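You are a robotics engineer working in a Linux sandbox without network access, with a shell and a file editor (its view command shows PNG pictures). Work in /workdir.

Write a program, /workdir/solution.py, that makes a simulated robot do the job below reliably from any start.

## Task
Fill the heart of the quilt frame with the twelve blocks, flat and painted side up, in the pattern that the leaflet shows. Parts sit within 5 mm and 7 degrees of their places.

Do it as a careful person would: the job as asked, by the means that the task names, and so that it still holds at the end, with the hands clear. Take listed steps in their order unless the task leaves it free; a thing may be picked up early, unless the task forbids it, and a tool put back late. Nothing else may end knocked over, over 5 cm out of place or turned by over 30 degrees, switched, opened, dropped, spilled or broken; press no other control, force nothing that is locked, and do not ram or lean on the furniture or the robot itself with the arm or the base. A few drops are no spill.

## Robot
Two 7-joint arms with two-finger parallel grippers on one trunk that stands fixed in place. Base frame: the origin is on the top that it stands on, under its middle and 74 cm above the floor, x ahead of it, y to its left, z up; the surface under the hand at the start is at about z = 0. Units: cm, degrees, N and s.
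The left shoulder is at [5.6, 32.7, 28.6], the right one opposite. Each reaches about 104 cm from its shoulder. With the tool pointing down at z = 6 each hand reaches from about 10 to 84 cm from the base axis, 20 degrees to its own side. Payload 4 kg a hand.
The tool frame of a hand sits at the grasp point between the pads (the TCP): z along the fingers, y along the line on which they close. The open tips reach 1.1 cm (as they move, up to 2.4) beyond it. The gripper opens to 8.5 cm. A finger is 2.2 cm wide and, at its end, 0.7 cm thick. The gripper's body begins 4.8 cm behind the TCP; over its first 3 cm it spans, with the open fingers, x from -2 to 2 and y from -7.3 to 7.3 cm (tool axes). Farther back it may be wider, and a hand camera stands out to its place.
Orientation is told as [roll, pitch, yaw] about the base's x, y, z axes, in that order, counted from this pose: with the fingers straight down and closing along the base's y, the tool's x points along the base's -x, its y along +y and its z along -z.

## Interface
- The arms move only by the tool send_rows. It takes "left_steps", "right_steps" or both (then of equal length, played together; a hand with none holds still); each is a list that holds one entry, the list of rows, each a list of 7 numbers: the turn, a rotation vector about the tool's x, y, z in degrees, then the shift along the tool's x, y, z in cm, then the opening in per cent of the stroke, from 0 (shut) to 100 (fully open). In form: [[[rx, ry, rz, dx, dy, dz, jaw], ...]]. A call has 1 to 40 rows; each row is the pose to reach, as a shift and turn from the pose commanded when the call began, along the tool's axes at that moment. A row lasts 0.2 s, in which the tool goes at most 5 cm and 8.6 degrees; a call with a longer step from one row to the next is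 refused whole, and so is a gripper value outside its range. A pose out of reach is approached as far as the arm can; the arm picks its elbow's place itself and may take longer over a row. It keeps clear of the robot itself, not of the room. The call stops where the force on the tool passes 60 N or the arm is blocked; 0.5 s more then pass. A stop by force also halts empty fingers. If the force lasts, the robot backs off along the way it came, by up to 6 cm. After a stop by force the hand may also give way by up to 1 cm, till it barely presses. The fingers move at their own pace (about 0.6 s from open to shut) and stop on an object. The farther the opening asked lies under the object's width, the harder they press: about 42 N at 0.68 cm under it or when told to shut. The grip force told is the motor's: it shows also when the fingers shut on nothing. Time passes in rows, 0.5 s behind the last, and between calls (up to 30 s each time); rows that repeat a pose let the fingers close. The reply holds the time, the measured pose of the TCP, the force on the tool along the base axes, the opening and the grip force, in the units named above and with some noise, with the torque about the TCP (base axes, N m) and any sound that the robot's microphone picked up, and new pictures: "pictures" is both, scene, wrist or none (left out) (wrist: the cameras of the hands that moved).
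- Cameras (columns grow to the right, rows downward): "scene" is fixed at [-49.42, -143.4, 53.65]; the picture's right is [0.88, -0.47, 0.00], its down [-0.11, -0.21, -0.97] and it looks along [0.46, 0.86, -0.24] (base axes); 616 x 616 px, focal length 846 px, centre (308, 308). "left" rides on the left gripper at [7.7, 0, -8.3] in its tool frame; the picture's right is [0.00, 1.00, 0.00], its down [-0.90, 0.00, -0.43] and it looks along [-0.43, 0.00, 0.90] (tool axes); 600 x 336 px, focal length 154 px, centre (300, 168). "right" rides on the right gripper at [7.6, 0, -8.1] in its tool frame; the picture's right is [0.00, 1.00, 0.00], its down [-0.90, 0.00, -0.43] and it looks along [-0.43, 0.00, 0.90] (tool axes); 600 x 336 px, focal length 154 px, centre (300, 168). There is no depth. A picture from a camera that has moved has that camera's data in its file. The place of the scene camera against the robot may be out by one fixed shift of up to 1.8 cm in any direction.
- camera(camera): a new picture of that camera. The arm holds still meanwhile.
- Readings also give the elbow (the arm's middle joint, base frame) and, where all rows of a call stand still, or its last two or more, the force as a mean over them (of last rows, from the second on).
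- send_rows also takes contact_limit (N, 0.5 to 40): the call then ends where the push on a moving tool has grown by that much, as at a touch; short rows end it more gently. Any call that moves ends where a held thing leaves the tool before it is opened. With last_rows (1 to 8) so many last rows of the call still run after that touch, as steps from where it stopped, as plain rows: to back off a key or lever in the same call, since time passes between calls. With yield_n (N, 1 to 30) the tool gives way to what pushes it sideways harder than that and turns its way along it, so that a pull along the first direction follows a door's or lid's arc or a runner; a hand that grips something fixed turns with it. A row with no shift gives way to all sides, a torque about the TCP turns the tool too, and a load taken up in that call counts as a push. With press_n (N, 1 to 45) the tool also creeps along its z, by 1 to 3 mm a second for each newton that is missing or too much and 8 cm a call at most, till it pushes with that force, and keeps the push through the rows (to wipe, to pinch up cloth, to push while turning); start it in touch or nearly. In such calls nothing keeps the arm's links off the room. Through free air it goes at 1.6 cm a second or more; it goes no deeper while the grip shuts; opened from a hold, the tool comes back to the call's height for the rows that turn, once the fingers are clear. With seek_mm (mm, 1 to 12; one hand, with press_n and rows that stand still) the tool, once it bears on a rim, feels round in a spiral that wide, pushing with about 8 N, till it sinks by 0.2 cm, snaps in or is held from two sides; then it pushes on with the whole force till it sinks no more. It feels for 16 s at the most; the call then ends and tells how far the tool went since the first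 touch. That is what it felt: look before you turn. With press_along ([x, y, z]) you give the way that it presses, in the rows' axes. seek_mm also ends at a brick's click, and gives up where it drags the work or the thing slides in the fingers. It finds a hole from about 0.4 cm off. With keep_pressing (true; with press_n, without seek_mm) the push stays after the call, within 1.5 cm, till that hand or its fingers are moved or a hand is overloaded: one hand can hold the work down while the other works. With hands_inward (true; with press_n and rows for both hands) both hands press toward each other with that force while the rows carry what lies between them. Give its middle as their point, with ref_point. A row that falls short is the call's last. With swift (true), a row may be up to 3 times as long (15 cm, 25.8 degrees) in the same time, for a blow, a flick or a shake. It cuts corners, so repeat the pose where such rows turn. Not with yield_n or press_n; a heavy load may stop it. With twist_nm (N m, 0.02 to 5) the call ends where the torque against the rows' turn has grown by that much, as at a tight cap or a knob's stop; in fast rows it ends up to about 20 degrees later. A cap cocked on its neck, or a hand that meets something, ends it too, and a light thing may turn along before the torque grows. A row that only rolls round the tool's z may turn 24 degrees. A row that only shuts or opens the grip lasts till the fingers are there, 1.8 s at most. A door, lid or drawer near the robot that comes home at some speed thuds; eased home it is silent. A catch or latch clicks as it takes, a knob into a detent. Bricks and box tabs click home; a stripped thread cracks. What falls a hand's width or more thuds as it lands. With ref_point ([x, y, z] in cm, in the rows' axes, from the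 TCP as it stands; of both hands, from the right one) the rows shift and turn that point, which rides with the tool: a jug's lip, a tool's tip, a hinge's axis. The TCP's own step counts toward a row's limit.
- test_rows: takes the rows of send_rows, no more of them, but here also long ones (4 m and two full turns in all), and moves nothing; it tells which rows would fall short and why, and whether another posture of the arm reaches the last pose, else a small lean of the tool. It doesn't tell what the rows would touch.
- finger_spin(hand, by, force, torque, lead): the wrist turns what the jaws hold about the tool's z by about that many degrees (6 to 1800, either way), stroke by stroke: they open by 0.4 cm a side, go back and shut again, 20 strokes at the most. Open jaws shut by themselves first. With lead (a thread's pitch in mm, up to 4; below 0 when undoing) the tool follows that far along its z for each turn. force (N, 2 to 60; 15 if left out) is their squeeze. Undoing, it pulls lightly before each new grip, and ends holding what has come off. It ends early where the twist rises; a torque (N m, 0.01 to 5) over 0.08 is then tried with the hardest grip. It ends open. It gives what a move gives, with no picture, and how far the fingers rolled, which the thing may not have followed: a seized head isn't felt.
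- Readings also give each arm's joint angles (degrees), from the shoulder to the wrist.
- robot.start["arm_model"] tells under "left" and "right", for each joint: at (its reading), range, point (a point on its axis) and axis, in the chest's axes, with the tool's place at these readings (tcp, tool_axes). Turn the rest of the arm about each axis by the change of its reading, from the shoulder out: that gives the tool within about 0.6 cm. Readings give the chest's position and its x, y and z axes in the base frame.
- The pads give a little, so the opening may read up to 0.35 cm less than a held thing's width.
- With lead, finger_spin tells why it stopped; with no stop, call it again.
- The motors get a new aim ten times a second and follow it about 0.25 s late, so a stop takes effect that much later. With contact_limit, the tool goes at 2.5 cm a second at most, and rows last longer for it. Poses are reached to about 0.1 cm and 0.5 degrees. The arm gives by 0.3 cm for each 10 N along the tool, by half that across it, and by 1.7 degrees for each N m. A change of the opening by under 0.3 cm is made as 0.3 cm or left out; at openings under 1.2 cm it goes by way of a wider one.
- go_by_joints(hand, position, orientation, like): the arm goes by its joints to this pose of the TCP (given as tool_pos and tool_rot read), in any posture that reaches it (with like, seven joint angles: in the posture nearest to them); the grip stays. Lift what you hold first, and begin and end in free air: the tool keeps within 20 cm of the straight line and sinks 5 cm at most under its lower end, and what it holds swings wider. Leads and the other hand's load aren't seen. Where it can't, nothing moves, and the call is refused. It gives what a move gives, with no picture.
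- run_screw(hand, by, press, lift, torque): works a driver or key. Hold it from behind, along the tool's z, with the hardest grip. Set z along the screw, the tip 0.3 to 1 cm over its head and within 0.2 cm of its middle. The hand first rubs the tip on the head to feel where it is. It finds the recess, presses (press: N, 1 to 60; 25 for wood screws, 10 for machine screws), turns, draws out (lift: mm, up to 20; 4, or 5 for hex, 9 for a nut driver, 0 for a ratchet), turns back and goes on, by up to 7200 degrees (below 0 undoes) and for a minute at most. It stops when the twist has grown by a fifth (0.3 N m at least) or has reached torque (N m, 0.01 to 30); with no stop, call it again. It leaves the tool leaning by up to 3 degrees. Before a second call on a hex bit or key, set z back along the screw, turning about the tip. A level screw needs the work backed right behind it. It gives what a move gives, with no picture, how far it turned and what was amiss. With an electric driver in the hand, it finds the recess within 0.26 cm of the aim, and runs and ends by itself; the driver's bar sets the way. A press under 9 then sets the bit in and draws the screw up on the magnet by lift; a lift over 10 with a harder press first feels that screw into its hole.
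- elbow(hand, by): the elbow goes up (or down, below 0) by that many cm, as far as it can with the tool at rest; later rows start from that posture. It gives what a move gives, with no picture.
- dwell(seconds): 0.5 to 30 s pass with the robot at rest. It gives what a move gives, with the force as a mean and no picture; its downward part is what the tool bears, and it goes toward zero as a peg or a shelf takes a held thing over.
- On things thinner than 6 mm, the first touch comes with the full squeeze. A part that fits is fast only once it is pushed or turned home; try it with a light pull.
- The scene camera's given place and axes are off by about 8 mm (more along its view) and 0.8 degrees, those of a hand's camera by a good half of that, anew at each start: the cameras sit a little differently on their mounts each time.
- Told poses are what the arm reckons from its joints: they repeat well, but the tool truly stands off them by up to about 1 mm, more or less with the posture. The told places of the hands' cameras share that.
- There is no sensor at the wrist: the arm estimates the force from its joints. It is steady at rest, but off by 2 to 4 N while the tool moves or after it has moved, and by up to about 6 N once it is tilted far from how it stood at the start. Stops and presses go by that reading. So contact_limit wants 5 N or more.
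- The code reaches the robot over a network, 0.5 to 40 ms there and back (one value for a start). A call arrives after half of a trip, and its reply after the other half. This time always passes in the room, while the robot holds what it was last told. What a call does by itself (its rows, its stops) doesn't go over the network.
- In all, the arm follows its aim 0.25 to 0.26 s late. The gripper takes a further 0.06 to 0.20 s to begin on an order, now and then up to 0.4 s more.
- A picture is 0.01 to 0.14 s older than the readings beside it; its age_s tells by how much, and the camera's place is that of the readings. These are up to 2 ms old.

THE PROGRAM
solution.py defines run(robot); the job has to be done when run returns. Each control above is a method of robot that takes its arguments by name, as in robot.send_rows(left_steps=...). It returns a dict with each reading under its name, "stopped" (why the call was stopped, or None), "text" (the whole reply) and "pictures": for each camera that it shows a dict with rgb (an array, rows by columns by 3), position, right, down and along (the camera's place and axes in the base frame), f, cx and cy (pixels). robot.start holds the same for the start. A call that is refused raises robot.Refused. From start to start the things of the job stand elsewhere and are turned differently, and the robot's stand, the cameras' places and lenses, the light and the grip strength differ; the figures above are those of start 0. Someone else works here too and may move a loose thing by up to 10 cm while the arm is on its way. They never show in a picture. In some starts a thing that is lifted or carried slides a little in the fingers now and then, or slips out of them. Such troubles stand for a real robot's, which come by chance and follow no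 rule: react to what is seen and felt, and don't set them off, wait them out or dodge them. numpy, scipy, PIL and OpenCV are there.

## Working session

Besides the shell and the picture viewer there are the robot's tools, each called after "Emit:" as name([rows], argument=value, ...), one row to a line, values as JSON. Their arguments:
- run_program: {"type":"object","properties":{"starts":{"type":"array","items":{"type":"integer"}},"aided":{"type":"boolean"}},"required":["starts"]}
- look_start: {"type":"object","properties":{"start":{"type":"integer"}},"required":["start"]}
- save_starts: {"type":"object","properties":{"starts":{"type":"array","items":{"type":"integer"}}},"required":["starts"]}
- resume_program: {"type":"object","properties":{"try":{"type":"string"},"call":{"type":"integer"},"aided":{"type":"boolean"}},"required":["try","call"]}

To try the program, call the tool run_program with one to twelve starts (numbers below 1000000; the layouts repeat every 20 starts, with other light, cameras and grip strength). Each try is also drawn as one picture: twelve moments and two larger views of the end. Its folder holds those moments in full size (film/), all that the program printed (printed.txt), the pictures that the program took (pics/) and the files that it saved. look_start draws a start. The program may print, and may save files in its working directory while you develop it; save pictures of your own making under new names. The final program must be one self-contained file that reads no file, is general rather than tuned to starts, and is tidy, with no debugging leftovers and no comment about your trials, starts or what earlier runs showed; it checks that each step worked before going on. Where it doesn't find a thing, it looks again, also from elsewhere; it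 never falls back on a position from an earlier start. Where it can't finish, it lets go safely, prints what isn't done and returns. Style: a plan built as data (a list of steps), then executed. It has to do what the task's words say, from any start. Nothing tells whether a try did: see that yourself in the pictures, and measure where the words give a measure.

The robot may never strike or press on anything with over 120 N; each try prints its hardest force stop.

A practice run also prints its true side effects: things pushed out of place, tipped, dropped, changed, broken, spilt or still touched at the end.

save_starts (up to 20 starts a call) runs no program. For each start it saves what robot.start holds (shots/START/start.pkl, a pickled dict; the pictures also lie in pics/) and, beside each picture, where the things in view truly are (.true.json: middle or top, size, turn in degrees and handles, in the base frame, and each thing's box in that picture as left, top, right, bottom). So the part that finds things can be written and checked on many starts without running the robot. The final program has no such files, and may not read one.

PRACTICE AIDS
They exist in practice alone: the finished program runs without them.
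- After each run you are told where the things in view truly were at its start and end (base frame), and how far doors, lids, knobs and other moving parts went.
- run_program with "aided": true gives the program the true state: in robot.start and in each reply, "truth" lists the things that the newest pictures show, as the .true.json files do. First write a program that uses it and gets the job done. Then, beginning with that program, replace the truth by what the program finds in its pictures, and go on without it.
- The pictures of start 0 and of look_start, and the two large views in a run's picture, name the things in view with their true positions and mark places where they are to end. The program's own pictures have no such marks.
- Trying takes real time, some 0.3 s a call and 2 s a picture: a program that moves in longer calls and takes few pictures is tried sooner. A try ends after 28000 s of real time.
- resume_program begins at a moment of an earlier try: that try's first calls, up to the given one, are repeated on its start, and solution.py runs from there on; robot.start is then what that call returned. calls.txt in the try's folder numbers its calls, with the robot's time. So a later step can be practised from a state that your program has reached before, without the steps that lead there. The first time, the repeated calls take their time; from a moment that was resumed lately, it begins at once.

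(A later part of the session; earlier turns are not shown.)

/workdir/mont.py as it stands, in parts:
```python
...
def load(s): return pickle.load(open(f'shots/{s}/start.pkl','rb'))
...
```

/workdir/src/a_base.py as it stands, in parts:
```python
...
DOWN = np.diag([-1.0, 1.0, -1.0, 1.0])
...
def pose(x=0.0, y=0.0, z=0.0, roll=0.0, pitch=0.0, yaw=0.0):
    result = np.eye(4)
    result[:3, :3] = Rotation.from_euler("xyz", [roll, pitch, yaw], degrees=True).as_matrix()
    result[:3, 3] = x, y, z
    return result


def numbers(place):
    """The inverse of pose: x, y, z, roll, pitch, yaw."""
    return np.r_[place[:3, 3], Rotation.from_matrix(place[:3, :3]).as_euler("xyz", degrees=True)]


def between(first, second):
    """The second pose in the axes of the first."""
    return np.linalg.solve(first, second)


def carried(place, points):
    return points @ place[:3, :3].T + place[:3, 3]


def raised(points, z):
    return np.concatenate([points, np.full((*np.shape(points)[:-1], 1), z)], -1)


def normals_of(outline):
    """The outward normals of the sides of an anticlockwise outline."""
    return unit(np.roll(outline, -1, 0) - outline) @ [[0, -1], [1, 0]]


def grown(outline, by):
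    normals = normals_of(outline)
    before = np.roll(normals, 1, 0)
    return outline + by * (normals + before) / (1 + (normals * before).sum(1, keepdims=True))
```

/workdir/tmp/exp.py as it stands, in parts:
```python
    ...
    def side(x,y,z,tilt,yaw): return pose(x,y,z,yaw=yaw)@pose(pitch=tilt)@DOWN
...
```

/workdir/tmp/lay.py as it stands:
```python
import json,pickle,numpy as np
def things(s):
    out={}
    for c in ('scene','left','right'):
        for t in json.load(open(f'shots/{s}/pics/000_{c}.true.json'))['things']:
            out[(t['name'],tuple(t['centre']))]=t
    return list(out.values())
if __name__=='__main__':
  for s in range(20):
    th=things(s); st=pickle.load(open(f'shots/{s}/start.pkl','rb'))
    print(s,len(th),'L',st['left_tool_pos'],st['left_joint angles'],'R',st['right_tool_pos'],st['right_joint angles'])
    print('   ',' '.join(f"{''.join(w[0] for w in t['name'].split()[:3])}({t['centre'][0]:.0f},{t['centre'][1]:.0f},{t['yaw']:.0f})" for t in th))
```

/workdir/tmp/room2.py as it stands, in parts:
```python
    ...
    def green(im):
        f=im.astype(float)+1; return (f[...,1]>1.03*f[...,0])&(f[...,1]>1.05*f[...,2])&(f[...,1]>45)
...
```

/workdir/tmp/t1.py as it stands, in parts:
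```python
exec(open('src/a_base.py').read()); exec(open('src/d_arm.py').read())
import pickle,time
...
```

View /workdir/tmp/a.png

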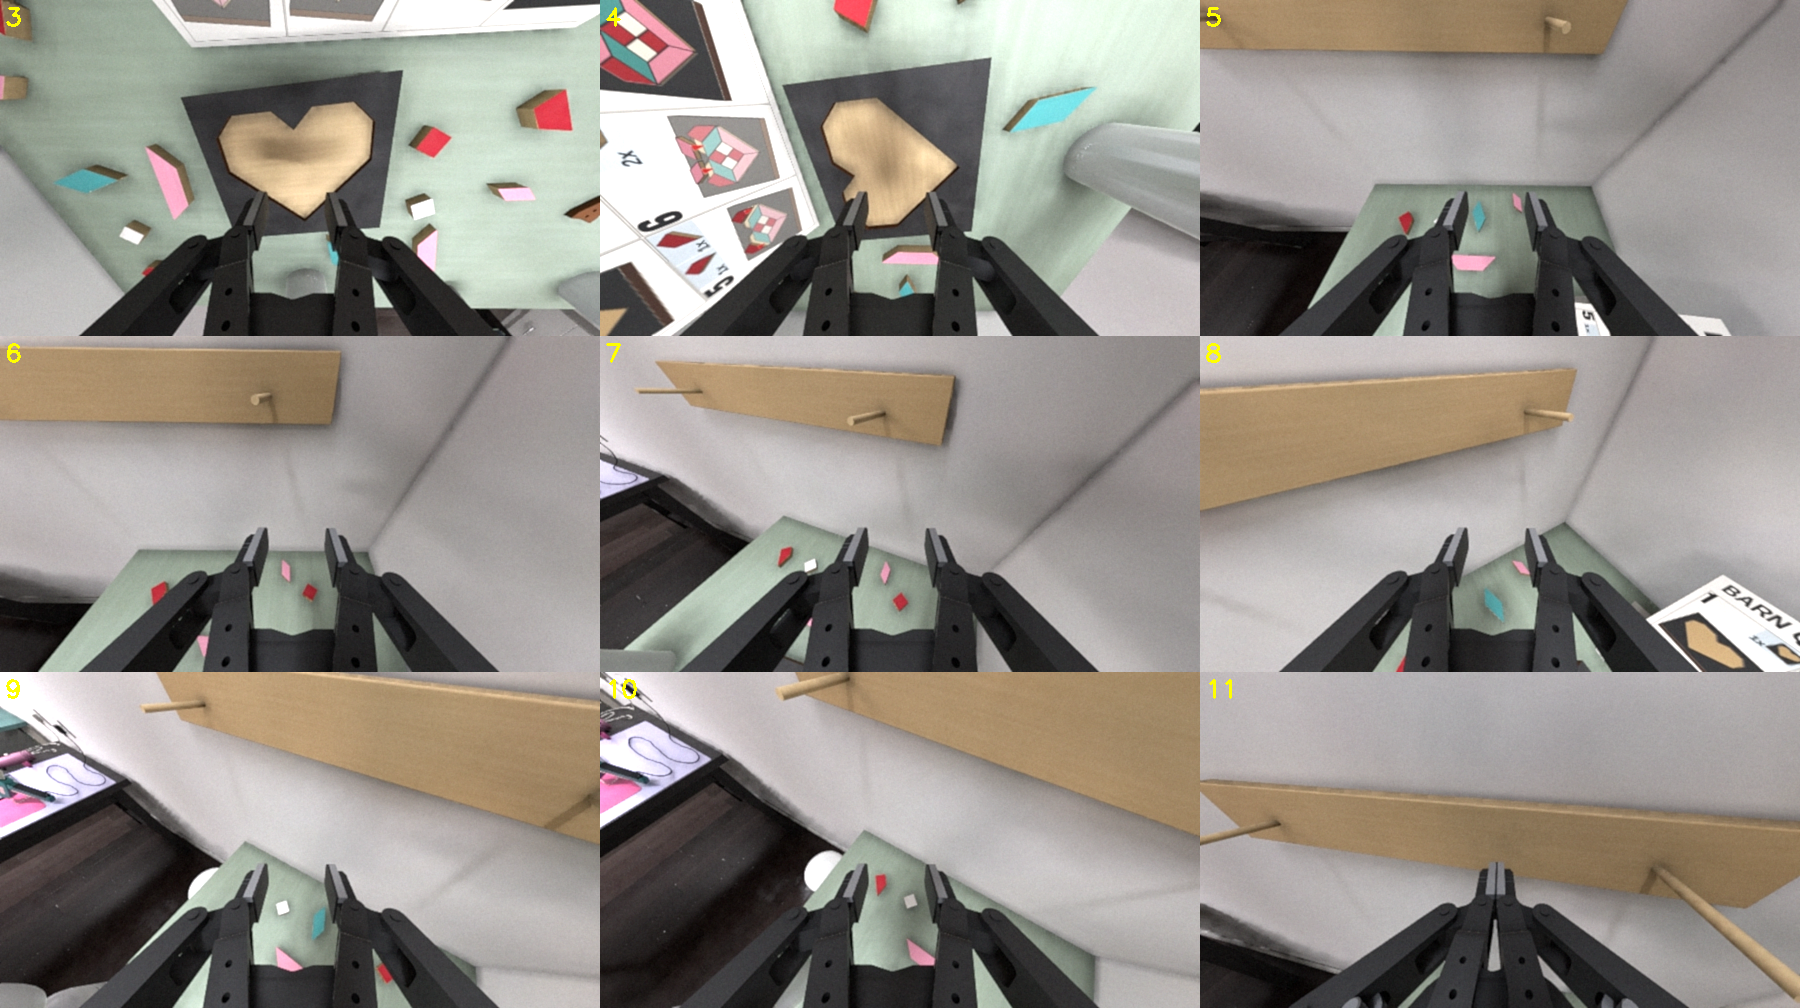

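```bash
cd /workdir && cat > tmp/tri.py <<'E'
import pickle,numpy as np
from scipy.optimize import least_squares
from scipy.spatial.transform import Rotation as R
np.set_printoptions(precision=1,suppress=True)
log=pickle.load(open('runs/006_start14/log.pkl','rb'))
O={'ftip':{5:(364,25),6:(256,65),7:(251,84),8:(370,80)},'froot':{5:(350,22),6:(269,62),7:(284,77),8:(327,76),11:(457,198)},
'rtip':{7:(39,54),9:(143,37),10:(180,22)},'rroot':{7:(99,56),9:(204,34),10:(247,7),11:(79,152)},
'bft':{6:(339,16),7:(352,41),8:(374,35)},'bfb':{5:(404,53),6:(330,87),7:(340,108),8:(355,97)},'brb':{7:(95,70),9:(181,47),10:(209,29),11:(38,163)},
'corner':{5:(391,187),6:(368,217),8:(364,187)},'near':{5:(175,184),6:(139,214),7:(184,180),9:(246,170),10:(264,158)},
'leafL':{3:(192,46),4:(217,224)}}
def res(x):
    out=[]
    for (k,o),X in zip(O.items(),x[6:].reshape(-1,3)):
        for i,uv in o.items():
            p=log[i]['pictures']['left']; C=np.stack([p['right'],p['down'],p['along']],1)
            d=((X-p['position'])@C-x[:3])@R.from_rotvec(x[3:6],degrees=True).as_matrix()
            out+=list(d[:2]/d[2]*p['f']+[299.5,167.5]-uv)
        if k in('corner','near','leafL'): out.append(X[2]*5)
    return np.r_[out,x[:6]]
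x=least_squares(res,np.r_[np.zeros(6),np.ravel([(46,70,46),(46,78,46),(3,70,46),(3,78,46),(55,78,50),(55,78,42),(-5,78,42),(75,80,0),(-5,80,0),(54,56,0)])],loss='soft_l1')
print(x.x[:6],np.std(x.fun))
for k,X in zip(O,x.x[6:].reshape(-1,3)): print(k,X)
E
python3 tmp/tri.py
```

```text
[ 0.5 -0.1  0.   1.1 -0.3 -0.8] 1.7417613632128799
ftip [46.1 70.2 47. ]
froot [46.2 78.1 45.7]
rtip [ 4.8 69.7 47.2]
rroot [ 4.4 77.8 45.7]
bft [54.8 78.7 50.1]
bfb [55.  79.2 42.1]
brb [-1.1 76.  43.4]
corner [74.5 79.8 -0. ]
near [-6.1 79.4 -0. ]
leafL [51.2 47.4 -0. ]
```

```bash
cd /workdir && cat > tmp/col.py <<'E'
exec(open('src/a_base.py').read())
import pickle,sys; sys.path.insert(0,'tmp')
from lay import things
import matplotlib; matplotlib.use('Agg'); import matplotlib.pyplot as plt
np.set_printoptions(precision=2,suppress=True,linewidth=170)
def proj(p,X):
    d=X-p['position']; z=np.maximum(d@p['along'],1e-3)
    return np.stack([p['cx']+p['f']*(d@p['right'])/z,p['cy']+p['f']*(d@p['down'])/z],-1)-.5
fig,ax=plt.subplots(2,3,figsize=(18,10)); ax=ax.ravel(); A=[]
for s in range(20):
    st=pickle.load(open(f'shots/{s}/start.pkl','rb'))
    for c in('left','right'):
        p=st['pictures'][c]; im=cv2.GaussianBlur(p['rgb'].astype(np.float32),(0,0),.8); L=np.log(im+4)
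        x,y=np.meshgrid(np.arange(10,52,.5),np.arange(-40,43,.5)); uv=proj(p,raised(np.stack([x,y],-1),0)).reshape(-1,2).round().astype(int)
        uv=uv[(uv[:,0]>=0)&(uv[:,0]<600)&(uv[:,1]>=0)&(uv[:,1]<185)]; S=L[uv[:,1],uv[:,0]]; g=S[:,1]-(S[:,0]+S[:,2])/2
        ref=np.median(S[g>np.median(g)],0); print(s,c,np.exp(ref)-4,'g',round(ref[1]-(ref[0]+ref[2])/2,2),end=' | ' if c=='left' else '\n')
        F=(L-ref); ok=np.ones(L.shape[:2],bool); ok[185:]=0; F=F[ok]; A.append(F[np.random.rand(len(F))<.5])
A=np.concatenate(A); a=A[:,0]-A[:,1]; b=A[:,2]-A[:,1]; v=A.max(1)
ax[0].hist2d(a,b,250,[[-1,2],[-1,.7]],norm='log'); ax[0].set_title('R-G, B-G')
ax[1].hist2d(a,A[:,1],250,[[-1,2],[-2,1]],norm='log'); ax[1].set_title('R-G, G')
ax[2].hist2d(b,A[:,1],250,[[-1,.7],[-2,1]],norm='log'); ax[2].set_title('B-G, G')
m=A[:,1]>-.6; ax[3].hist2d(a[m],b[m],200,[[-.2,.7],[-.5,.5]],norm='log')
m=A[:,1]>.15; ax[4].hist2d(a[m],b[m],200,[[-.2,.7],[-.5,.5]],norm='log')
m=A[:,1]<-.7; ax[5].hist2d(a[m],b[m],200,[[-.5,2],[-1,.7]],norm='log')
plt.tight_layout(); plt.savefig('tmp/a.png',dpi=90)
E
python3 tmp/col.py
```

```text
Traceback (most recent call last):
  File "/workdir/tmp/col.py", line 4, in <module>
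    import matplotlib; matplotlib.use('Agg'); import matplotlib.pyplot as plt
    ^^^^^^^^^^^^^^^^^
ModuleNotFoundError: No module named 'matplotlib'
```

View /workdir/tmp/a.png

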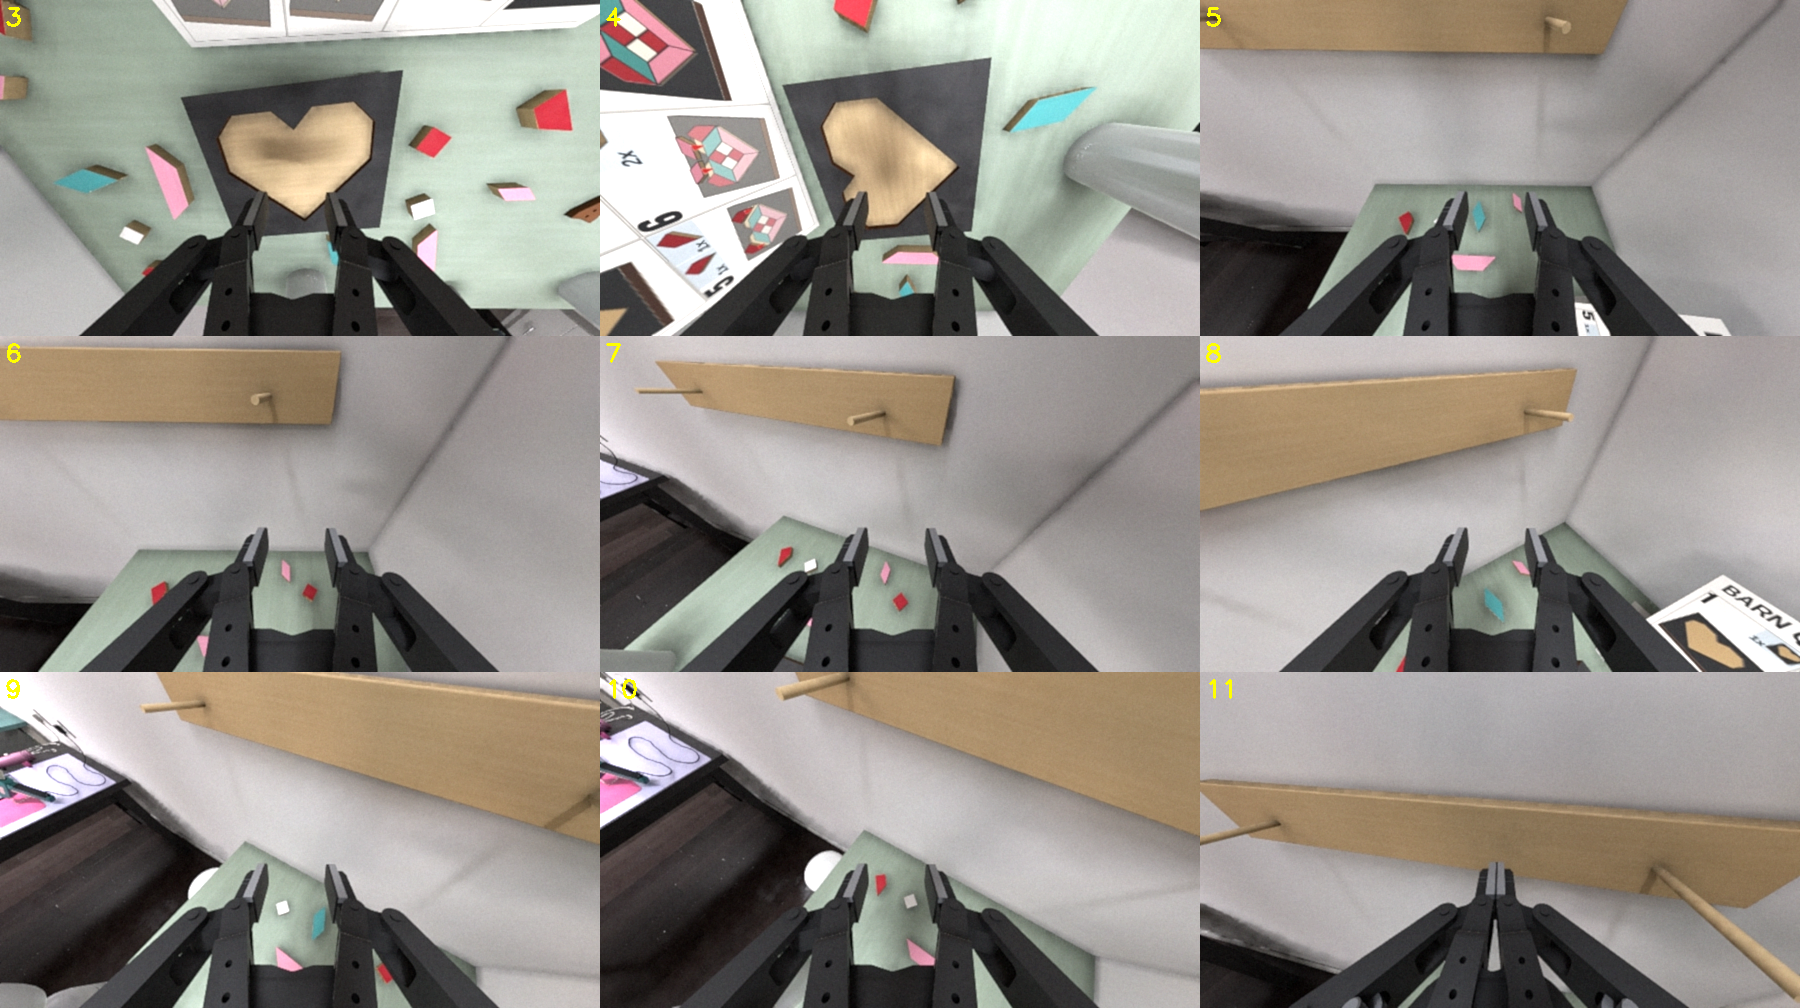

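```bash
cd /workdir && python3 - <<'E'
s=open('tmp/col.py').read()
s=s.replace("import matplotlib; matplotlib.use('Agg'); import matplotlib.pyplot as plt\n","").replace("fig,ax=plt.subplots(2,3,figsize=(18,10)); ax=ax.ravel(); A=[]","A=[]")
s=s[:s.index("ax[0].hist2d")]+'''
def hist(x,y,rx,ry,m=slice(None)):
    H=np.histogram2d(y[m],x[m],200,[ry,rx])[0]; H=np.log1p(H); im=cv2.applyColorMap((255*np.clip(H/6,0,1)).astype(np.uint8),cv2.COLORMAP_TURBO)[::-1]
    im=cv2.resize(im,(500,500),interpolation=0)
    for t in np.arange(-2,2.01,.2):
        if rx[0]<t<rx[1]: u=int((t-rx[0])/(rx[1]-rx[0])*500); cv2.line(im,(u,0),(u,500),(90,90,90),1); cv2.putText(im,'%.1f'%t,(u-10,495),0,.35,(255,255,255))
        if ry[0]<t<ry[1]: u=500-int((t-ry[0])/(ry[1]-ry[0])*500); cv2.line(im,(0,u),(500,u),(90,90,90),1); cv2.putText(im,'%.1f'%t,(0,u),0,.35,(255,255,255))
    return im
g=A[:,1]
cv2.imwrite('tmp/a.png',np.hstack([hist(a,b,(-.9,1.7),(-.9,.6)),hist(a,g,(-.9,1.7),(-2,1)),hist(a,b,(-.2,.7),(-.5,.5),g>-.6)]))
'''
open('tmp/col.py','w').write(s)
E
python3 tmp/col.py
```

```text
0 left [129.57 130.52 110.24] g 0.09 | 0 right [87.28 93.5  81.4 ] g 0.1
1 left [104.52 108.69  93.04] g 0.09 | 1 right [120.68 131.28 115.28] g 0.1
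2 left [120.94 124.37 105.7 ] g 0.09 | 2 right [111.51 114.05  98.03] g 0.08
3 left [105.44 110.64  92.95] g 0.11 | 3 right [105.47 110.1   95.38] g 0.09
4 left [121.92 129.15 110.63] g 0.1 | 4 right [107.4  112.01  95.08] g 0.1
5 left [104.77 113.06 100.39] g 0.09 | 5 right [131.96 142.04 124.19] g 0.1
6 left [122.08 132.27 124.84] g 0.07 | 6 right [ 97.19 104.6   95.55] g 0.08
7 left [136.31 139.94 123.52] g 0.07 | 7 right [131.37 140.36 122.89] g 0.1
8 left [114.26 115.57  93.77] g 0.11 | 8 right [117.14 119.5   99.19] g 0.1
9 left [142.24 149.46 132.01] g 0.08 | 9 right [109.22 113.86 100.9 ] g 0.08
10 left [117.84 123.61 109.99] g 0.08 | 10 right [119.88 131.21 119.96] g 0.09
11 left [116.34 127.07 115.59] g 0.09 | 11 right [109.58 114.45 100.57] g 0.08
12 left [113.03 121.17 111.  ] g 0.08 | 12 right [112.29 124.8  115.78] g 0.09
13 left [122.57 129.12 117.21] g 0.07 | 13 right [107.55 114.56 103.82] g 0.08
14 left [133.63 143.97 132.66] g 0.08 | 14 right [142.42 151.27 138.19] g 0.07
15 left [130.62 131.24 112.19] g 0.08 | 15 right [ 96.25 100.92  87.97] g 0.09
16 left [92.32 96.11 79.53] g 0.11 | 16 right [108.14 114.71  96.16] g 0.11
17 left [94.42 96.78 85.3 ] g 0.07 | 17 right [116.19 117.25 101.85] g 0.07
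18 left [118.05 130.33 118.92] g 0.09 | 18 right [ 97.75 110.23 103.69] g 0.09
19 left [117.41 132.24 122.75] g 0.09 | 19 right [114.53 118.58 104.62] g 0.08
```

View /workdir/tmp/a.png

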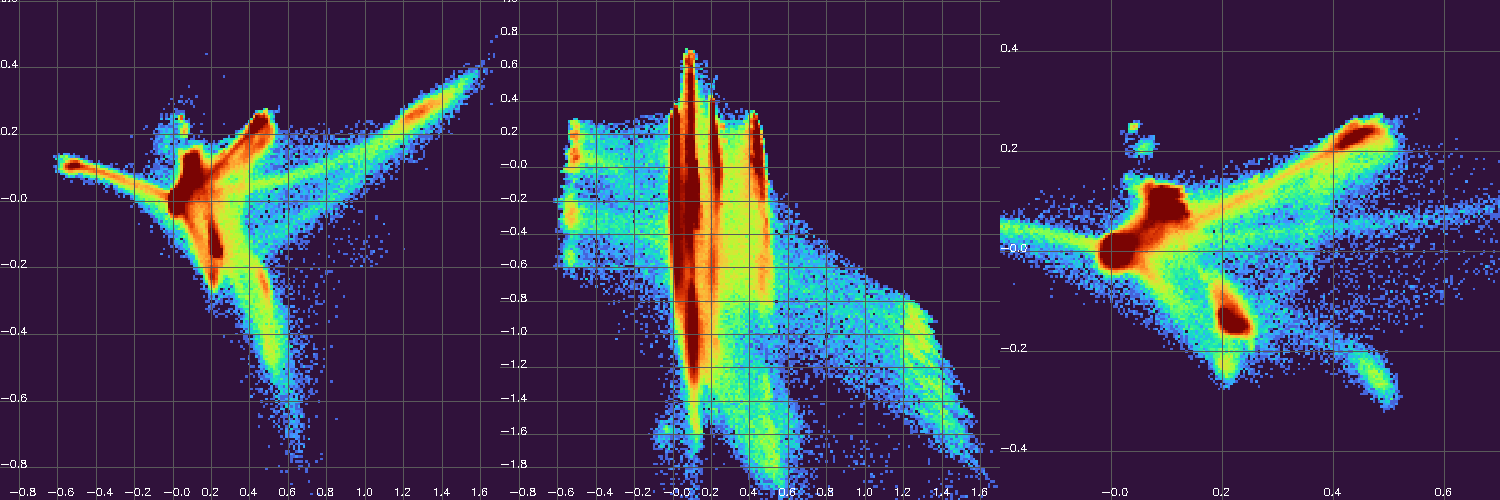

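```bash
cd /workdir && sed -i '/linprog/d;/^import heapq/d' src/a_base.py && cat >> src/a_base.py <<'E'


def separation(outline, other, shifts=np.zeros((1, 2))):
    """The gap between two convex outlines, below zero where they overlap, for each shift of the first."""
    axes = np.r_[normals_of(other), -normals_of(outline)]
    return ((outline @ axes.T).min(0) - (other @ axes.T).max(0) + shifts @ axes.T).max(1)


def rectangle(half_x, half_y):
    return np.array([(-1, -1), (1, -1), (1, 1), (-1, 1)]) * [half_x, half_y]


def prism(outline, low, high):
    return np.r_[raised(outline, low), raised(outline, high)]


def solve(misses, spread):
    """The parameters, each about its spread or less, that make the misses small; outliers count little."""
    spread = np.array(spread, float)
    values = np.zeros(len(spread))
    for tolerance in (30, 8, 3, 1.5, 1, 1):
        miss = misses(values)
        rates = np.stack([(misses(values + step) - miss) * 1e4 for step in np.eye(len(values)) * 1e-4], 1)
        weighted = rates.T / (1 + (miss / tolerance) ** 2)
        firmness = weighted @ rates + np.diag(spread ** -2)
        values -= np.linalg.solve(firmness, weighted @ miss + values / spread ** 2)
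    return values, np.sqrt(np.diag(np.linalg.inv(firmness)))
E
cat > src/b_parts.py <<'E'


# ---------------------------------------------------------------- the blocks, the frame and the leaflet's pattern

GRID = 2.4          # the pattern's unit
PLAY = 0.06         # blocks are this much smaller than the pattern at each side, the recess is as much larger
THICK = 1.8         # of a block
RIM, FLOOR = 3.5, 2.65
# The leaflet's steps, as corners on the grid from the heart's tip; a piece off the middle line has a mirror image.
LEAFLET_STEPS = [
    ("pink", "long wedge", [(0, 0), (4, 4), (2, 4), (0, 2)]),
    ("red", "square", [(0, 2), (1, 3), (0, 4), (-1, 3)]),
    ("white", "square", [(0, 4), (1, 3), (2, 4), (1, 5)]),
    ("red", "square", [(0, 4), (1, 5), (0, 6), (-1, 5)]),
    ("teal", "wide slant", [(2, 4), (4, 4), (2, 6), (0, 6)]),
    ("red", "short wedge", [(4, 4), (4, 6), (3, 7), (2, 6)]),
    ("pink", "slim slant", [(0, 6), (2, 6), (3, 7), (1, 7)]),
]


def in_frame(corners):
    return (np.array(corners, float) - [0, 3.5]) * GRID


HEART = grown(in_frame([(0, 0), (4, 4), (4, 6), (3, 7), (1, 7), (0, 6), (-1, 7), (-3, 7), (-4, 6), (-4, 4)]), PLAY)
BORDER = rectangle(12, 11)


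def sides_of(outline, z=0.0):
    return raised(np.stack([outline, np.roll(outline, -1, 0)], 1), z)


def turned_to(outline, eye):
    """Which sides of the outline have the eye on their outer side."""
    return ((eye[:2] - outline) * normals_of(outline)).sum(1) > 0


@dataclass(eq=False)
class Kind:
    """A kind of block. Its origin is on the painted face, midway between the two long sides, which run along x."""
    name: str
    colour: str
    outline: np.ndarray

    @property
    def width(self):
        return np.ptp(self.outline[:, 1])

    @property
    def turns(self):
        """The turns that leave it looking the same."""
        return [turn for turn in (pose(yaw=yaw) for yaw in (0, 90, 180, 270)) if self.has(self.lying(turn))]

    @property
    def corners(self):
        return prism(self.outline, -THICK, 0)

    def has(self, outline):
        return cdist(outline, self.outline).min(1).max() < 0.01

    def lying(self, place):
        return carried(place, raised(self.outline, 0))[:, :2]

    def edges(self, eye):
        return sides_of(self.outline)


class FrameShape:
    """The frame. Its origin is under its middle, and the heart's tip points along -y."""
    corners = prism(BORDER, 0, RIM)
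    turns = [np.eye(4)]

    @staticmethod
    def edges(eye):
        """Its clear edges: the border against the table, and the bare floor against the wall or the rim."""
        heart = sides_of(HEART, RIM)
        heart[~turned_to(HEART, eye), :, 2] = FLOOR
        return np.r_[sides_of(BORDER, RIM)[~turned_to(BORDER, eye)], heart]


@dataclass(eq=False)
class Slot:
    name: str
    kind: Kind
    place: np.ndarray       # in the frame


def slots_of_pattern():
    slots = []
    for colour, name, corners in LEAFLET_STEPS:
        right = in_frame(corners)
        halves = {"middle": right} if right[:, 0].min() < 0 else {"right": right, "left": right[::-1] * [-1, 1]}
        for half, outline in halves.items():
            sides = np.roll(outline, -1, 0) - outline
            along = sides[np.argmax(np.linalg.norm(sides, axis=1))]
            turn = pose(yaw=np.degrees(np.arctan2(along[1], along[0])))
            outline = outline @ turn[:2, :2]
            middle = np.array([np.median(outline[:, 0]), outline[:, 1].mean()])
            outline = grown(outline - middle, -PLAY)
            known = [slot.kind for slot in slots if slot.kind.colour == colour and slot.kind.has(outline)]
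            kind = known[0] if known else Kind(f"{colour} {name}", colour, outline)
            slots.append(Slot(f"{half} {colour} {name}", kind, turn @ pose(*middle, FLOOR + THICK)))
    return slots


SLOTS = slots_of_pattern()
KINDS = list(dict.fromkeys(slot.kind for slot in SLOTS))
FRAME = FrameShape()
E
cat > src/c_vision.py <<'E'


# ---------------------------------------------------------------- pictures

# Colours as log(red / green) and log(blue / green), counted from the table's.
TINTS = [("table", 0.0, 0.0), ("grey", 0.09, 0.09), ("pink", 0.45, 0.24), ("red", 1.25, 0.26), ("red", 0.68, 0.08),
         ("teal", -0.53, 0.11), ("wood", 0.22, -0.15), ("brown", 0.5, -0.35)]
CELL = 0.4          # of the maps of the table
MAP = np.stack(np.meshgrid(np.arange(-12, 100, CELL), np.arange(-90, 120, CELL), indexing="ij"), -1)
BEARINGS = np.arange(0, 360, 3)
COMPASS = np.stack([np.cos(np.radians(BEARINGS)), np.sin(np.radians(BEARINGS))], 1)
EDGE_NOISE = 0.4    # pixels


def finger_shapes(opening):
    """The corners, in the tool's axes, of the parts of the hand that its own camera sees."""
    inner, tip = opening / 2, np.interp(opening, [0, 3.3, 5.6, 8.5], [2.39, 2.35, 2.25, 1.1])
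    parts = [[(1.1, inner, tip), (1.1, inner + 0.8, tip), (1.1, inner + 1.3, tip - 3.8), (1.1, inner, tip - 3.8)],
             [(2.0, inner + 0.1, tip - 3.7), (2.0, inner + 1.5, tip - 3.7), (2.0, 2.2, -7.5), (2.0, 0.7, -7.5)],
             [(1.4, inner + 1.0, tip - 3.5), (1.4, inner + 3.0, tip - 4.2), (1.4, 7.3, -7.5), (1.4, 2.0, -7.5)],
             [(3.0, 0.0, -6.3), (3.0, 3.0, -6.3), (3.0, 3.0, -7.5), (3.0, 0.0, -7.5)]]
    return [np.r_[part, part * [-1, 1, 1]] * [1, side, 1] for part in np.array(parts) for side in (-1, 1)]


class Camera:
    """A hand's camera: how far it sits off its told place, and how it renders the table's green."""

    def __init__(self):
        self.error = np.eye(4)
        self.calibrated = False
        self.green = None


class View:
    """One picture of a hand's camera."""

    def __init__(self, picture, camera, tool, opening):
        self.camera, self.tool, self.opening = camera, tool, opening
        self.rgb = picture["rgb"].astype(np.float32)
        self.focal, self.centre = picture["f"], np.array([picture["cx"], picture["cy"]]) - 0.5
        self.told = pose(*picture["position"])
        self.told[:3, :3] = Rotation.from_matrix(np.stack([picture[k] for k in ("right", "down", "along")], 1)).as_matrix()
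        self.colours = self.sort_colours()

    @property
    def eye(self):
        return self.told @ self.camera.error

    def pixels(self, points, eye=None):
        local = carried(np.linalg.inv(self.eye if eye is None else eye), points)
        return local[..., :2] / np.maximum(local[..., 2:], 0.5) * self.focal + self.centre

    def ground(self, pixels, z):
        """Where the pixels' rays meet the level z."""
        rays = raised((pixels - self.centre) / self.focal, 1) @ self.eye[:3, :3].T
        return self.eye[:2, 3] + rays[..., :2] * (self.eye[2, 3] - z) / np.maximum(-rays[..., 2:], 0.01)

    def grain(self, point):
        """The size of a pixel at that point."""
        steps = self.pixels(point + np.eye(3)[:2] * 0.1) - self.pixels(point)
        return 0.1 / np.sqrt(max(abs(np.linalg.det(steps)), 1e-9))

    def sort_colours(self):
        shade = np.log(cv2.GaussianBlur(self.rgb, (0, 0), 0.7) + 4)
        light, tint = shade[..., 1], shade[..., [0, 2]] - shade[..., 1:2]
        if self.camera.green is None:
            rough = cv2.GaussianBlur(tint, (0, 0), 3)[:len(tint) // 2].reshape(-1, 2)
            rough = rough[(rough[:, 0] > -0.3) & (rough[:, 0] < 0.1) & (rough[:, 1] > -0.35)]
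            self.camera.green = np.median(rough[rough.sum(1) < np.quantile(rough.sum(1), 0.2)], 0)
        tint = tint - self.camera.green
        nearest = np.argmin([((tint - np.float32(entry[1:])) ** 2).sum(-1) for entry in TINTS], 0)
        names = np.array([entry[0] for entry in TINTS])[nearest]
        colours = {name: names == name for name, _, _ in TINTS}
        usual = np.median(light[colours["table"]]) if colours["table"].any() else np.median(light)
        colours["table"] &= (light > usual - 0.9) & (np.linalg.norm(tint, axis=-1) < 0.1)
        table = colours["table"].astype(np.float32)
        nearby = (cv2.blur(light * table, (41, 41)) + 0.01 * usual) / (cv2.blur(table, (41, 41)) + 0.01)
        colours["white"] = (light > nearby + 0.22) & (np.linalg.norm(tint - TINTS[1][1:], axis=-1) < 0.16)
        colours["dark"] = (light < usual - 0.5) & (colours["grey"] | colours["brown"])
        colours["paper"] = colours["grey"] & ~colours["dark"]
        return colours

    def hidden(self, bodies=(), margin=2):
        """The pixels that the hand or one of the convex bodies covers, and those at the picture's border."""
        mask = np.zeros(self.rgb.shape[:2], np.uint8)
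        fingers = [carried(self.tool, shape) for shape in finger_shapes(self.opening)]
        for corners in [*fingers, *bodies]:
            local = carried(np.linalg.inv(self.eye), corners)
            front, back = local[local[:, 2] >= 1], local[local[:, 2] < 1]
            cuts = [a + (b - a) * (a[2] - 1) / (a[2] - b[2]) for a in front for b in back]
            if len(front):
                outline = self.pixels(np.array([*front, *cuts]), np.eye(4))
                cv2.fillConvexPoly(mask, cv2.convexHull(np.round(outline).astype(np.int32)), 1)
        if not self.camera.calibrated:
            mask = cv2.dilate(mask, np.ones((25, 25), np.uint8))
        mask[[0, -1]] = mask[:, [0, -1]] = 1
        return cv2.dilate(mask, np.ones((2 * margin + 1,) * 2, np.uint8)) > 0

    def chart(self, colour, z, bodies=()):
        """A map of the level z: 1 where this picture shows the colour, -1 where it doesn't, 0 where it can't tell."""
        picture = np.where(self.colours[colour], 1, -1).astype(np.float32) * ~self.hidden(bodies)
        pixels = self.pixels(raised(MAP, z)).astype(np.float32)
        near = np.linalg.norm(MAP - self.eye[:2, 3], axis=-1) < 2.2 * (self.eye[2, 3] - z)
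        return cv2.remap(picture, pixels[..., 0], pixels[..., 1], cv2.INTER_LINEAR) * near


@dataclass(eq=False)
class Edges:
    """Points on a thing's edges, in its own axes, with the pixels where a picture has them and the edges' normals."""
    view: View
    points: np.ndarray
    pixels: np.ndarray
    normals: np.ndarray
    sought: int

    def misses(self, place, eye=None):
        return ((self.view.pixels(carried(place, self.points), eye) - self.pixels) * self.normals).sum(1) / EDGE_NOISE


def trace_edges(view, shape, place, hidden, reach):
    """Look for a shape's edges within reach pixels of where they are expected: the colour inside them ends there."""
    points, normals = [np.zeros((0, 3))], [np.zeros((0, 2))]
    for ends in shape.edges(between(place, view.eye)[:3, 3]):
        first, last = view.pixels(carried(place, ends))
        length = np.linalg.norm(last - first)
        if 7 < length < 1500:
            corner = max(3 / length, 0.35 / np.linalg.norm(ends[1] - ends[0]))
            points.append(ends[0] + np.linspace(corner, 1 - corner, int(length / 3))[:, None] * (ends[1] - ends[0]))
            normals.append(np.tile((last - first) / length @ [[0, 1], [-1, 0]], (len(points[-1]), 1)))
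    points, normals = np.concatenate(points), np.concatenate(normals)
    pixels = view.pixels(carried(place, points))
    free = map_coordinates(hidden.astype(np.uint8), pixels.T[::-1], order=0, cval=1) == 0
    points, normals, pixels = points[free], normals[free], pixels[free]
    across = np.arange(-reach - 2.5, reach + 2.6, 0.25)
    spots = (pixels[:, None, None] + across[:, None, None] * normals[:, None, None]
             + np.array([-1, 0, 1])[:, None] * normals[:, None, None, ::-1] * [1, -1])
    profiles = np.stack([map_coordinates(view.rgb[..., c], [spots[..., 1], spots[..., 0]], order=1, mode="nearest").mean(2)
                         for c in range(3)], -1)
    change = (profiles - profiles[:, :4].mean(1, keepdims=True)) @ np.array([[.3, .59, .11], [.3, -.3, 0], [0, -.15, .15]]).T
    departure = np.linalg.norm(change, axis=-1)
    slope, across = departure[:, 4:] - departure[:, :-4], across[2:-2]
    slope = slope * (abs(across) <= reach + 1.25)
    peak = np.argmax(slope * (abs(across) <= reach), 1)
    top = slope[np.arange(len(peak)), peak]
    weight = np.maximum(slope - 0.4 * top[:, None], 0) * (abs(across - across[peak, None]) <= 1.25) + 1e-9
    pixels = pixels + normals * (weight @ across / weight.sum(1))[:, None]
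    clear = top > 3
    return Edges(view, points[clear], pixels[clear], normals[clear], len(points))


@dataclass(eq=False)
class Sighting:
    shape: object
    place: np.ndarray
    edges: Edges
    doubt: np.ndarray       # of x, y, z, roll, pitch and yaw, in the thing's axes

    @property
    def agreement(self):
        """The share of the edge points in sight that lie where they should."""
        return (abs(self.edges.misses(self.place)) < 2).sum() / max(self.edges.sought, 8)


def fit(view, shape, guess, spread, hidden, reaches=(3, 2, 1.5)):
    """Move a shape from the guess, by about the spread along and about its axes, till it matches the picture."""
    place = guess
    for reach in reaches:
        edges = trace_edges(view, shape, place, hidden, reach)
        change, doubt = solve(lambda values: edges.misses(guess @ pose(*values)), spread)
        place = guess @ pose(*change)
    return Sighting(shape, place, edges, doubt)


def centre_of(outline):
    moments = cv2.moments(outline.astype(np.float32))
    return np.array([moments["m10"], moments["m01"]]) / max(moments["m00"], 1e-6)


def match_outline(outline, colour):
    """The kind of block of that colour, with x, y and yaw, that is most like a convex outline, and how far it is off."""
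    middle = centre_of(outline)
    extents = ((outline - middle) @ COMPASS.T).max(0)
    best = None
    for kind in (kind for kind in KINDS if kind.colour == colour):
        own = centre_of(kind.outline)
        wanted = ((grown(grown(kind.outline, -0.35), 0) - own) @ COMPASS.T).max(0) + 0.35
        off = extents - np.array([np.roll(wanted, i) for i in range(len(BEARINGS))])
        costs = off.std(1) + 0.4 * abs(off.mean(1))
        yaw = BEARINGS[np.argmin(costs)]
        if best is None or costs.min() < best[0]:
            best = costs.min(), kind, middle - pose(yaw=yaw)[:2, :2] @ own, yaw
    return best


def find_blocks(view, bodies, z=THICK):
    """The blocks whose whole painted face shows at the level z, clear of the bodies."""
    hidden, found = view.hidden(bodies), []
    for colour in ("pink", "red", "teal", "white"):
        patches = cv2.morphologyEx(view.colours[colour].astype(np.uint8), cv2.MORPH_OPEN, np.ones((2, 2), np.uint8))
        for contour in cv2.findContours(patches, cv2.RETR_EXTERNAL, cv2.CHAIN_APPROX_NONE)[0]:
            contour = contour[:, 0]
            if cv2.contourArea(contour) < 35 or hidden[contour[:, 1], contour[:, 0]].mean() > 0.15:
                continue
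            outline = cv2.convexHull(view.ground(contour - 0.5, z).astype(np.float32))[:, 0]
            off, kind, middle, yaw = match_outline(outline, colour)
            grain = view.grain(np.r_[middle, z])
            if grain < 0.36 and off < 0.15 + 0.7 * grain:
                seen = fit(view, kind, pose(*middle, z, yaw=yaw), (0.3, 0.3, 0.02, 0.01, 0.01, 6), hidden, (2.5, 1.5))
                if seen.agreement > 0.65:
                    found.append(seen)
    return found


def best_match(chart, areas, yaws):
    """Where areas (outlines with weights, later ones on top) fit a map best: the score in cm2, x, y and yaw."""
    half = int(max(np.linalg.norm(outline, axis=1).max() for outline, _ in areas) / CELL) + 2
    best = (-np.inf,)
    for yaw in yaws:
        template = np.zeros((2 * half + 1,) * 2, np.float32)
        for outline, weight in areas:
            corners = outline @ pose(yaw=yaw)[:2, :2].T / CELL + half
            cv2.fillPoly(template, [np.round(corners[:, ::-1] * 16).astype(np.int32)], weight, shift=4)
        scores = cv2.filter2D(chart.astype(np.float32), -1, template, borderType=cv2.BORDER_CONSTANT)
        cell = np.unravel_index(np.argmax(scores), scores.shape)
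        best = max(best, (scores[cell] * CELL ** 2, *MAP[cell], yaw))
    return best


def find_frame(views, bodies):
    """Roughly where the frame lies, by its dark top around the heart; None if the pictures don't show it."""
    chart = np.clip(sum(view.chart("dark", RIM, bodies) for view in views), -1, 1)
    areas = [(grown(BORDER, 1.5), -1), (BORDER, 1), (HEART, -1)]
    _, _, _, yaw = best_match(chart, areas, range(0, 360, 10))
    score, x, y, yaw = best_match(chart, areas, range(yaw - 6, yaw + 7, 2))
    return pose(x, y, yaw=yaw) if score > 250 else None


def find_corner(views):
    """The x and y at which the table ends at the back wall and at the left wall."""
    table = np.any([view.chart("table", 0) > 0.5 for view in views], 0)
    table = cv2.morphologyEx(table.astype(np.uint8), cv2.MORPH_OPEN, np.ones((3, 3), np.uint8))
    corner = []
    for axis, places in enumerate((MAP[:, 0, 0], MAP[0, :, 1])):
        lengths = table.sum(1 - axis) * CELL
        corner.append(places[np.argmax(np.cumsum(np.minimum(lengths / 8, 1) - 0.4))] + CELL / 2)
    return np.array(corner)


SHEET_WIDTH, SHEET_HEIGHT, SHEET_LEAN, SHEET_DEPTH = 42.0, 26.5, 14.0, 19.3


def find_leaflets(views, corner):
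    """The leaflets that stand facing the robot, by the white strips at their feet; each origin is the foot's middle."""
    chart = np.clip(sum(view.chart("paper", 0) for view in views), -1, 1)
    chart *= (MAP[..., 0] > 25) & (MAP[..., 0] < corner[0] - 8) & (MAP[..., 1] < corner[1] - 2)
    half, found = SHEET_WIDTH / 2, []
    areas = [(rectangle(1.6, half + 3), -1), (rectangle(0.8, half) + [0.8, 0], 2)]
    for _ in range(2):
        score, x, y, yaw = best_match(chart, areas, range(-8, 9))
        if score > 50:
            found.append(pose(x, y, yaw=yaw))
            chart *= abs(MAP[..., 1] - y) > half + 6
    return found


def leaflet_corners(foot):
    profile = [(0, 0), (SHEET_LEAN, SHEET_HEIGHT), (SHEET_DEPTH, SHEET_HEIGHT), (SHEET_DEPTH, 0)]
    return carried(foot, np.array([(x, side * SHEET_WIDTH / 2, z) for x, z in profile for side in (-1, 1)]))


def gather(sightings, apart=2.2):
    """The sightings in groups, one for each thing, with the sharpest sighting first."""
    groups = []
    for seen in sorted(sightings, key=lambda seen: seen.edges.view.grain(seen.place[:3, 3]) / seen.agreement):
        same = [group for group in groups if (group[0].shape is FRAME) == (seen.shape is FRAME)
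                and np.linalg.norm(group[0].place[:2, 3] - seen.place[:2, 3]) < apart]
        if not same:
            groups.append([seen])
        elif same[0][0].shape is seen.shape:
            same[0].append(seen)
    return groups


def calibrate(camera, groups):
    """Find the camera's error with which its pictures agree on where the things lie; tell how sure that is."""
    groups = [group for group in groups if len(group) > 1 or group[0].shape is FRAME]
    starts, terms = [], []
    for i, group in enumerate(groups):
        x, y, _, _, _, yaw = numbers(group[0].place)
        starts.append(pose(x, y, 0 if group[0].shape is FRAME else THICK, yaw=yaw))
        for seen in group:
            turn = max(seen.shape.turns, key=lambda turn: np.trace(between(starts[i] @ turn, seen.place)))
            terms.append((i, turn, seen.edges))

    def misses(values):
        error = pose(*values[:6])
        places = [start @ pose(x, y, yaw=yaw) for start, (x, y, yaw) in zip(starts, values[6:].reshape(-1, 3))]
        return np.concatenate([np.zeros(0)] + [edges.misses(places[i] @ turn, edges.view.told @ error) for i, turn, edges in terms])

    values, doubt = solve(misses, [1] * 6 + [3, 3, 10] * len(groups))
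    camera.error = pose(*values[:6])
    return doubt[:6]
E
cat > tmp/t2.py <<'E'
for f in 'a_base b_parts c_vision'.split(): exec(open(f'src/{f}.py').read())
import pickle,sys,time; sys.path.insert(0,'tmp')
from lay import things
np.set_printoptions(precision=2,suppress=True,linewidth=170)
def mk(r,c,cam): return View(r['pictures'][c],cam,pose(*r[c+'_tool_pos'],*r[c+'_tool_rot'])@DOWN,r[c+'_gripper_width'])
if __name__=='__main__':
  for k in KINDS: print(k.name,len(k.turns),k.outline.ravel())
  for s in range(20):
    st=pickle.load(open(f'shots/{s}/start.pkl','rb')); t0=time.time()
    V=[mk(st,c,Camera()) for c in('left','right')]; th=things(s)
    co=find_corner(V); L=find_leaflets(V,co); B=[leaflet_corners(l) for l in L]; F=find_frame(V,B)
    fr=[t for t in th if t['name']=='quilt frame'][0]; lf=[t for t in th if t['name']=='leaflet']
    if F is not None: B.append(carried(F,FRAME.corners))
    S=[x for v in V for x in find_blocks(v,B)]; bad=[]
    for x in S:
        if not any(t['name'].startswith(x.shape.name) and np.hypot(*(x.place[:2,3]-t['centre'][:2]))<3 for t in th): bad.append((x.shape.name,x.place[:2,3].round().tolist()))
    print(s,co,[numbers(l)[[0,1,5]].round(1).tolist() for l in L],'true',[(round(t['centre'][0]-9.65,1),t['centre'][1],t['yaw']+90) for t in lf],'frame err',None if F is None else numbers(F)[[0,1,5]]-[*fr['centre'][:2],fr['yaw']],len(gather(S)),bad,'%.1fs'%(time.time()-t0))
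E
python3 tmp/t2.py
```

```text
pink long wedge 1 [-6.64 -1.64  6.64 -1.64  3.37  1.64 -3.37  1.64]
red square 4 [-1.64  1.64 -1.64 -1.64  1.64 -1.64  1.64  1.64]
white square 4 [-1.64 -1.64  1.64 -1.64  1.64  1.64 -1.64  1.64]
teal wide slant 2 [-1.67  1.64 -4.95 -1.64  1.67 -1.64  4.95  1.64]
teal wide slant 2 [-4.95  1.64 -1.67 -1.64  4.95 -1.64  1.67  1.64]
red short wedge 1 [ 4.95 -1.64  1.67  1.64 -1.64  1.64 -1.64 -1.64]
red short wedge 1 [ 1.64 -1.64  1.64  1.64 -1.67  1.64 -4.95 -1.64]
pink slim slant 2 [-3.46 -1.14  1.18 -1.14  3.46  1.14 -1.18  1.14]
pink slim slant 2 [ 1.18  1.14 -3.46  1.14 -1.18 -1.14  3.46 -1.14]
0 [74.6 49.8] [[54.0, 5.6, 0.0], [54.0, -71.2, 0.0]] true [(53.6, 5.5, 0.0)] frame err [ 0.8  1.5 -2. ] 10 [] 0.7s
1 [75. 49.] [[53.6, -73.2, 0.0], [54.4, 3.6, -2.0]] true [(53.2, 3.7, -1.0)] frame err [ 0.4 -0.3 -0. ] 10 [] 0.7s
2 [73.  49.8] [[52.8, 8.8, 2.0], [54.4, -74.0, 0.0]] true [(52.0, 7.9, 1.0)] frame err [-0.2  0.1 -1. ] 9 [] 0.7s
3 [73.8 50.2] [[52.4, 2.4, -2.0], [54.0, -72.4, 0.0]] true [(52.1, 1.8, -2.0)] frame err [-0.4  0.8  0. ] 12 [] 0.7s
4 [73.8 50.2] [[54.4, 5.6, 0.0], [54.0, -73.2, 0.0]] true [(53.6, 5.5, 0.0)] frame err [-0.2  0.4  0. ] 9 [] 0.7s
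5 [70.2 73.8] [[47.2, 28.4, -3.0], [48.8, -52.0, 0.0]] true [(47.0, 28.7, -3.0)] frame err [ 0.1 -0.9  0. ] 11 [] 0.7s
6 [75.  50.2] [[54.0, 5.2, -1.0], [53.6, -71.6, 0.0]] true [(53.6, 5.5, 0.0)] frame err [-0.5  0.1  0. ] 10 [] 0.7s
7 [74.6 89.4] [[53.2, 45.2, 0.0], [54.0, -33.6, 0.0]] true [] frame err [-0.4  0.2 -1. ] 10 [] 0.7s
8 [75.4 60.2] [[53.2, 6.4, -1.0], [54.4, -62.4, 1.0]] true [(51.6, 7.7, -2.0)] frame err [ 0.1  0.2 -2. ] 11 [] 0.6s
9 [73.8 51. ] [[51.6, 8.0, 1.0], [53.6, -72.4, 0.0]] true [(51.6, 8.3, 1.0)] frame err [-0.7  0.5  0. ] 9 [] 0.6s
10 [64.6 55. ] [[34.8, 5.6, 0.0], [43.6, -68.4, 0.0]] true [(34.6, 6.5, 0.0)] frame err [-0.1 -0.1  1. ] 5 [] 0.6s
11 [75. 49.] [[53.6, 4.4, 0.0], [54.0, -73.2, 0.0]] true [(53.4, 5.7, 0.0)] frame err [ 0.  -0.2 -1. ] 12 [] 0.7s
12 [75.  49.8] [[52.0, 1.6, 0.0], [54.0, -73.2, 0.0]] true [(51.6, 1.9, 0.0)] frame err [0.  0.1 0. ] 10 [] 0.7s
13 [74.2 50.2] [[54.8, -73.6, 0.0], [53.2, 7.6, 1.0]] true [(52.1, 7.7, 1.0)] frame err [-0.4 -0.1 -0. ] 9 [] 0.8s
14 [75.4 79.4] [[52.4, 25.6, 2.0], [52.8, -42.4, 0.0]] true [] frame err [ 0.3 -0.4 -1. ] 7 [] 0.8s
15 [74.2 59.8] [[52.8, 16.0, 0.0], [54.4, -62.0, 0.0]] true [(52.9, 16.5, 0.0)] frame err [-0.2 -0.1  1. ] 10 [] 0.7s
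16 [75.  50.2] [[52.8, -72.0, 0.0], [52.8, 6.0, 1.0]] true [(52.2, 6.9, 2.0)] frame err [-0.5  0.4 -1. ] 12 [] 0.7s
17 [69.  64.6] [[48.8, 20.0, 0.0], [49.2, -57.6, 0.0]] true [(48.6, 20.5, 0.0)] frame err [ 0.1 -0.3  1. ] 9 [] 0.7s
18 [73.4 49.4] [[52.0, 3.2, 2.0], [53.6, -73.6, 0.0]] true [(52.0, 4.1, 2.0)] frame err [ 0.1  0.  -1. ] 9 [] 0.7s
19 [69.4 54.6] [[48.8, 10.0, 0.0], [48.8, -68.8, 0.0]] true [(48.6, 10.5, 0.0)] frame err [-0.3  0.  -1. ] 8 [] 0.7s
```

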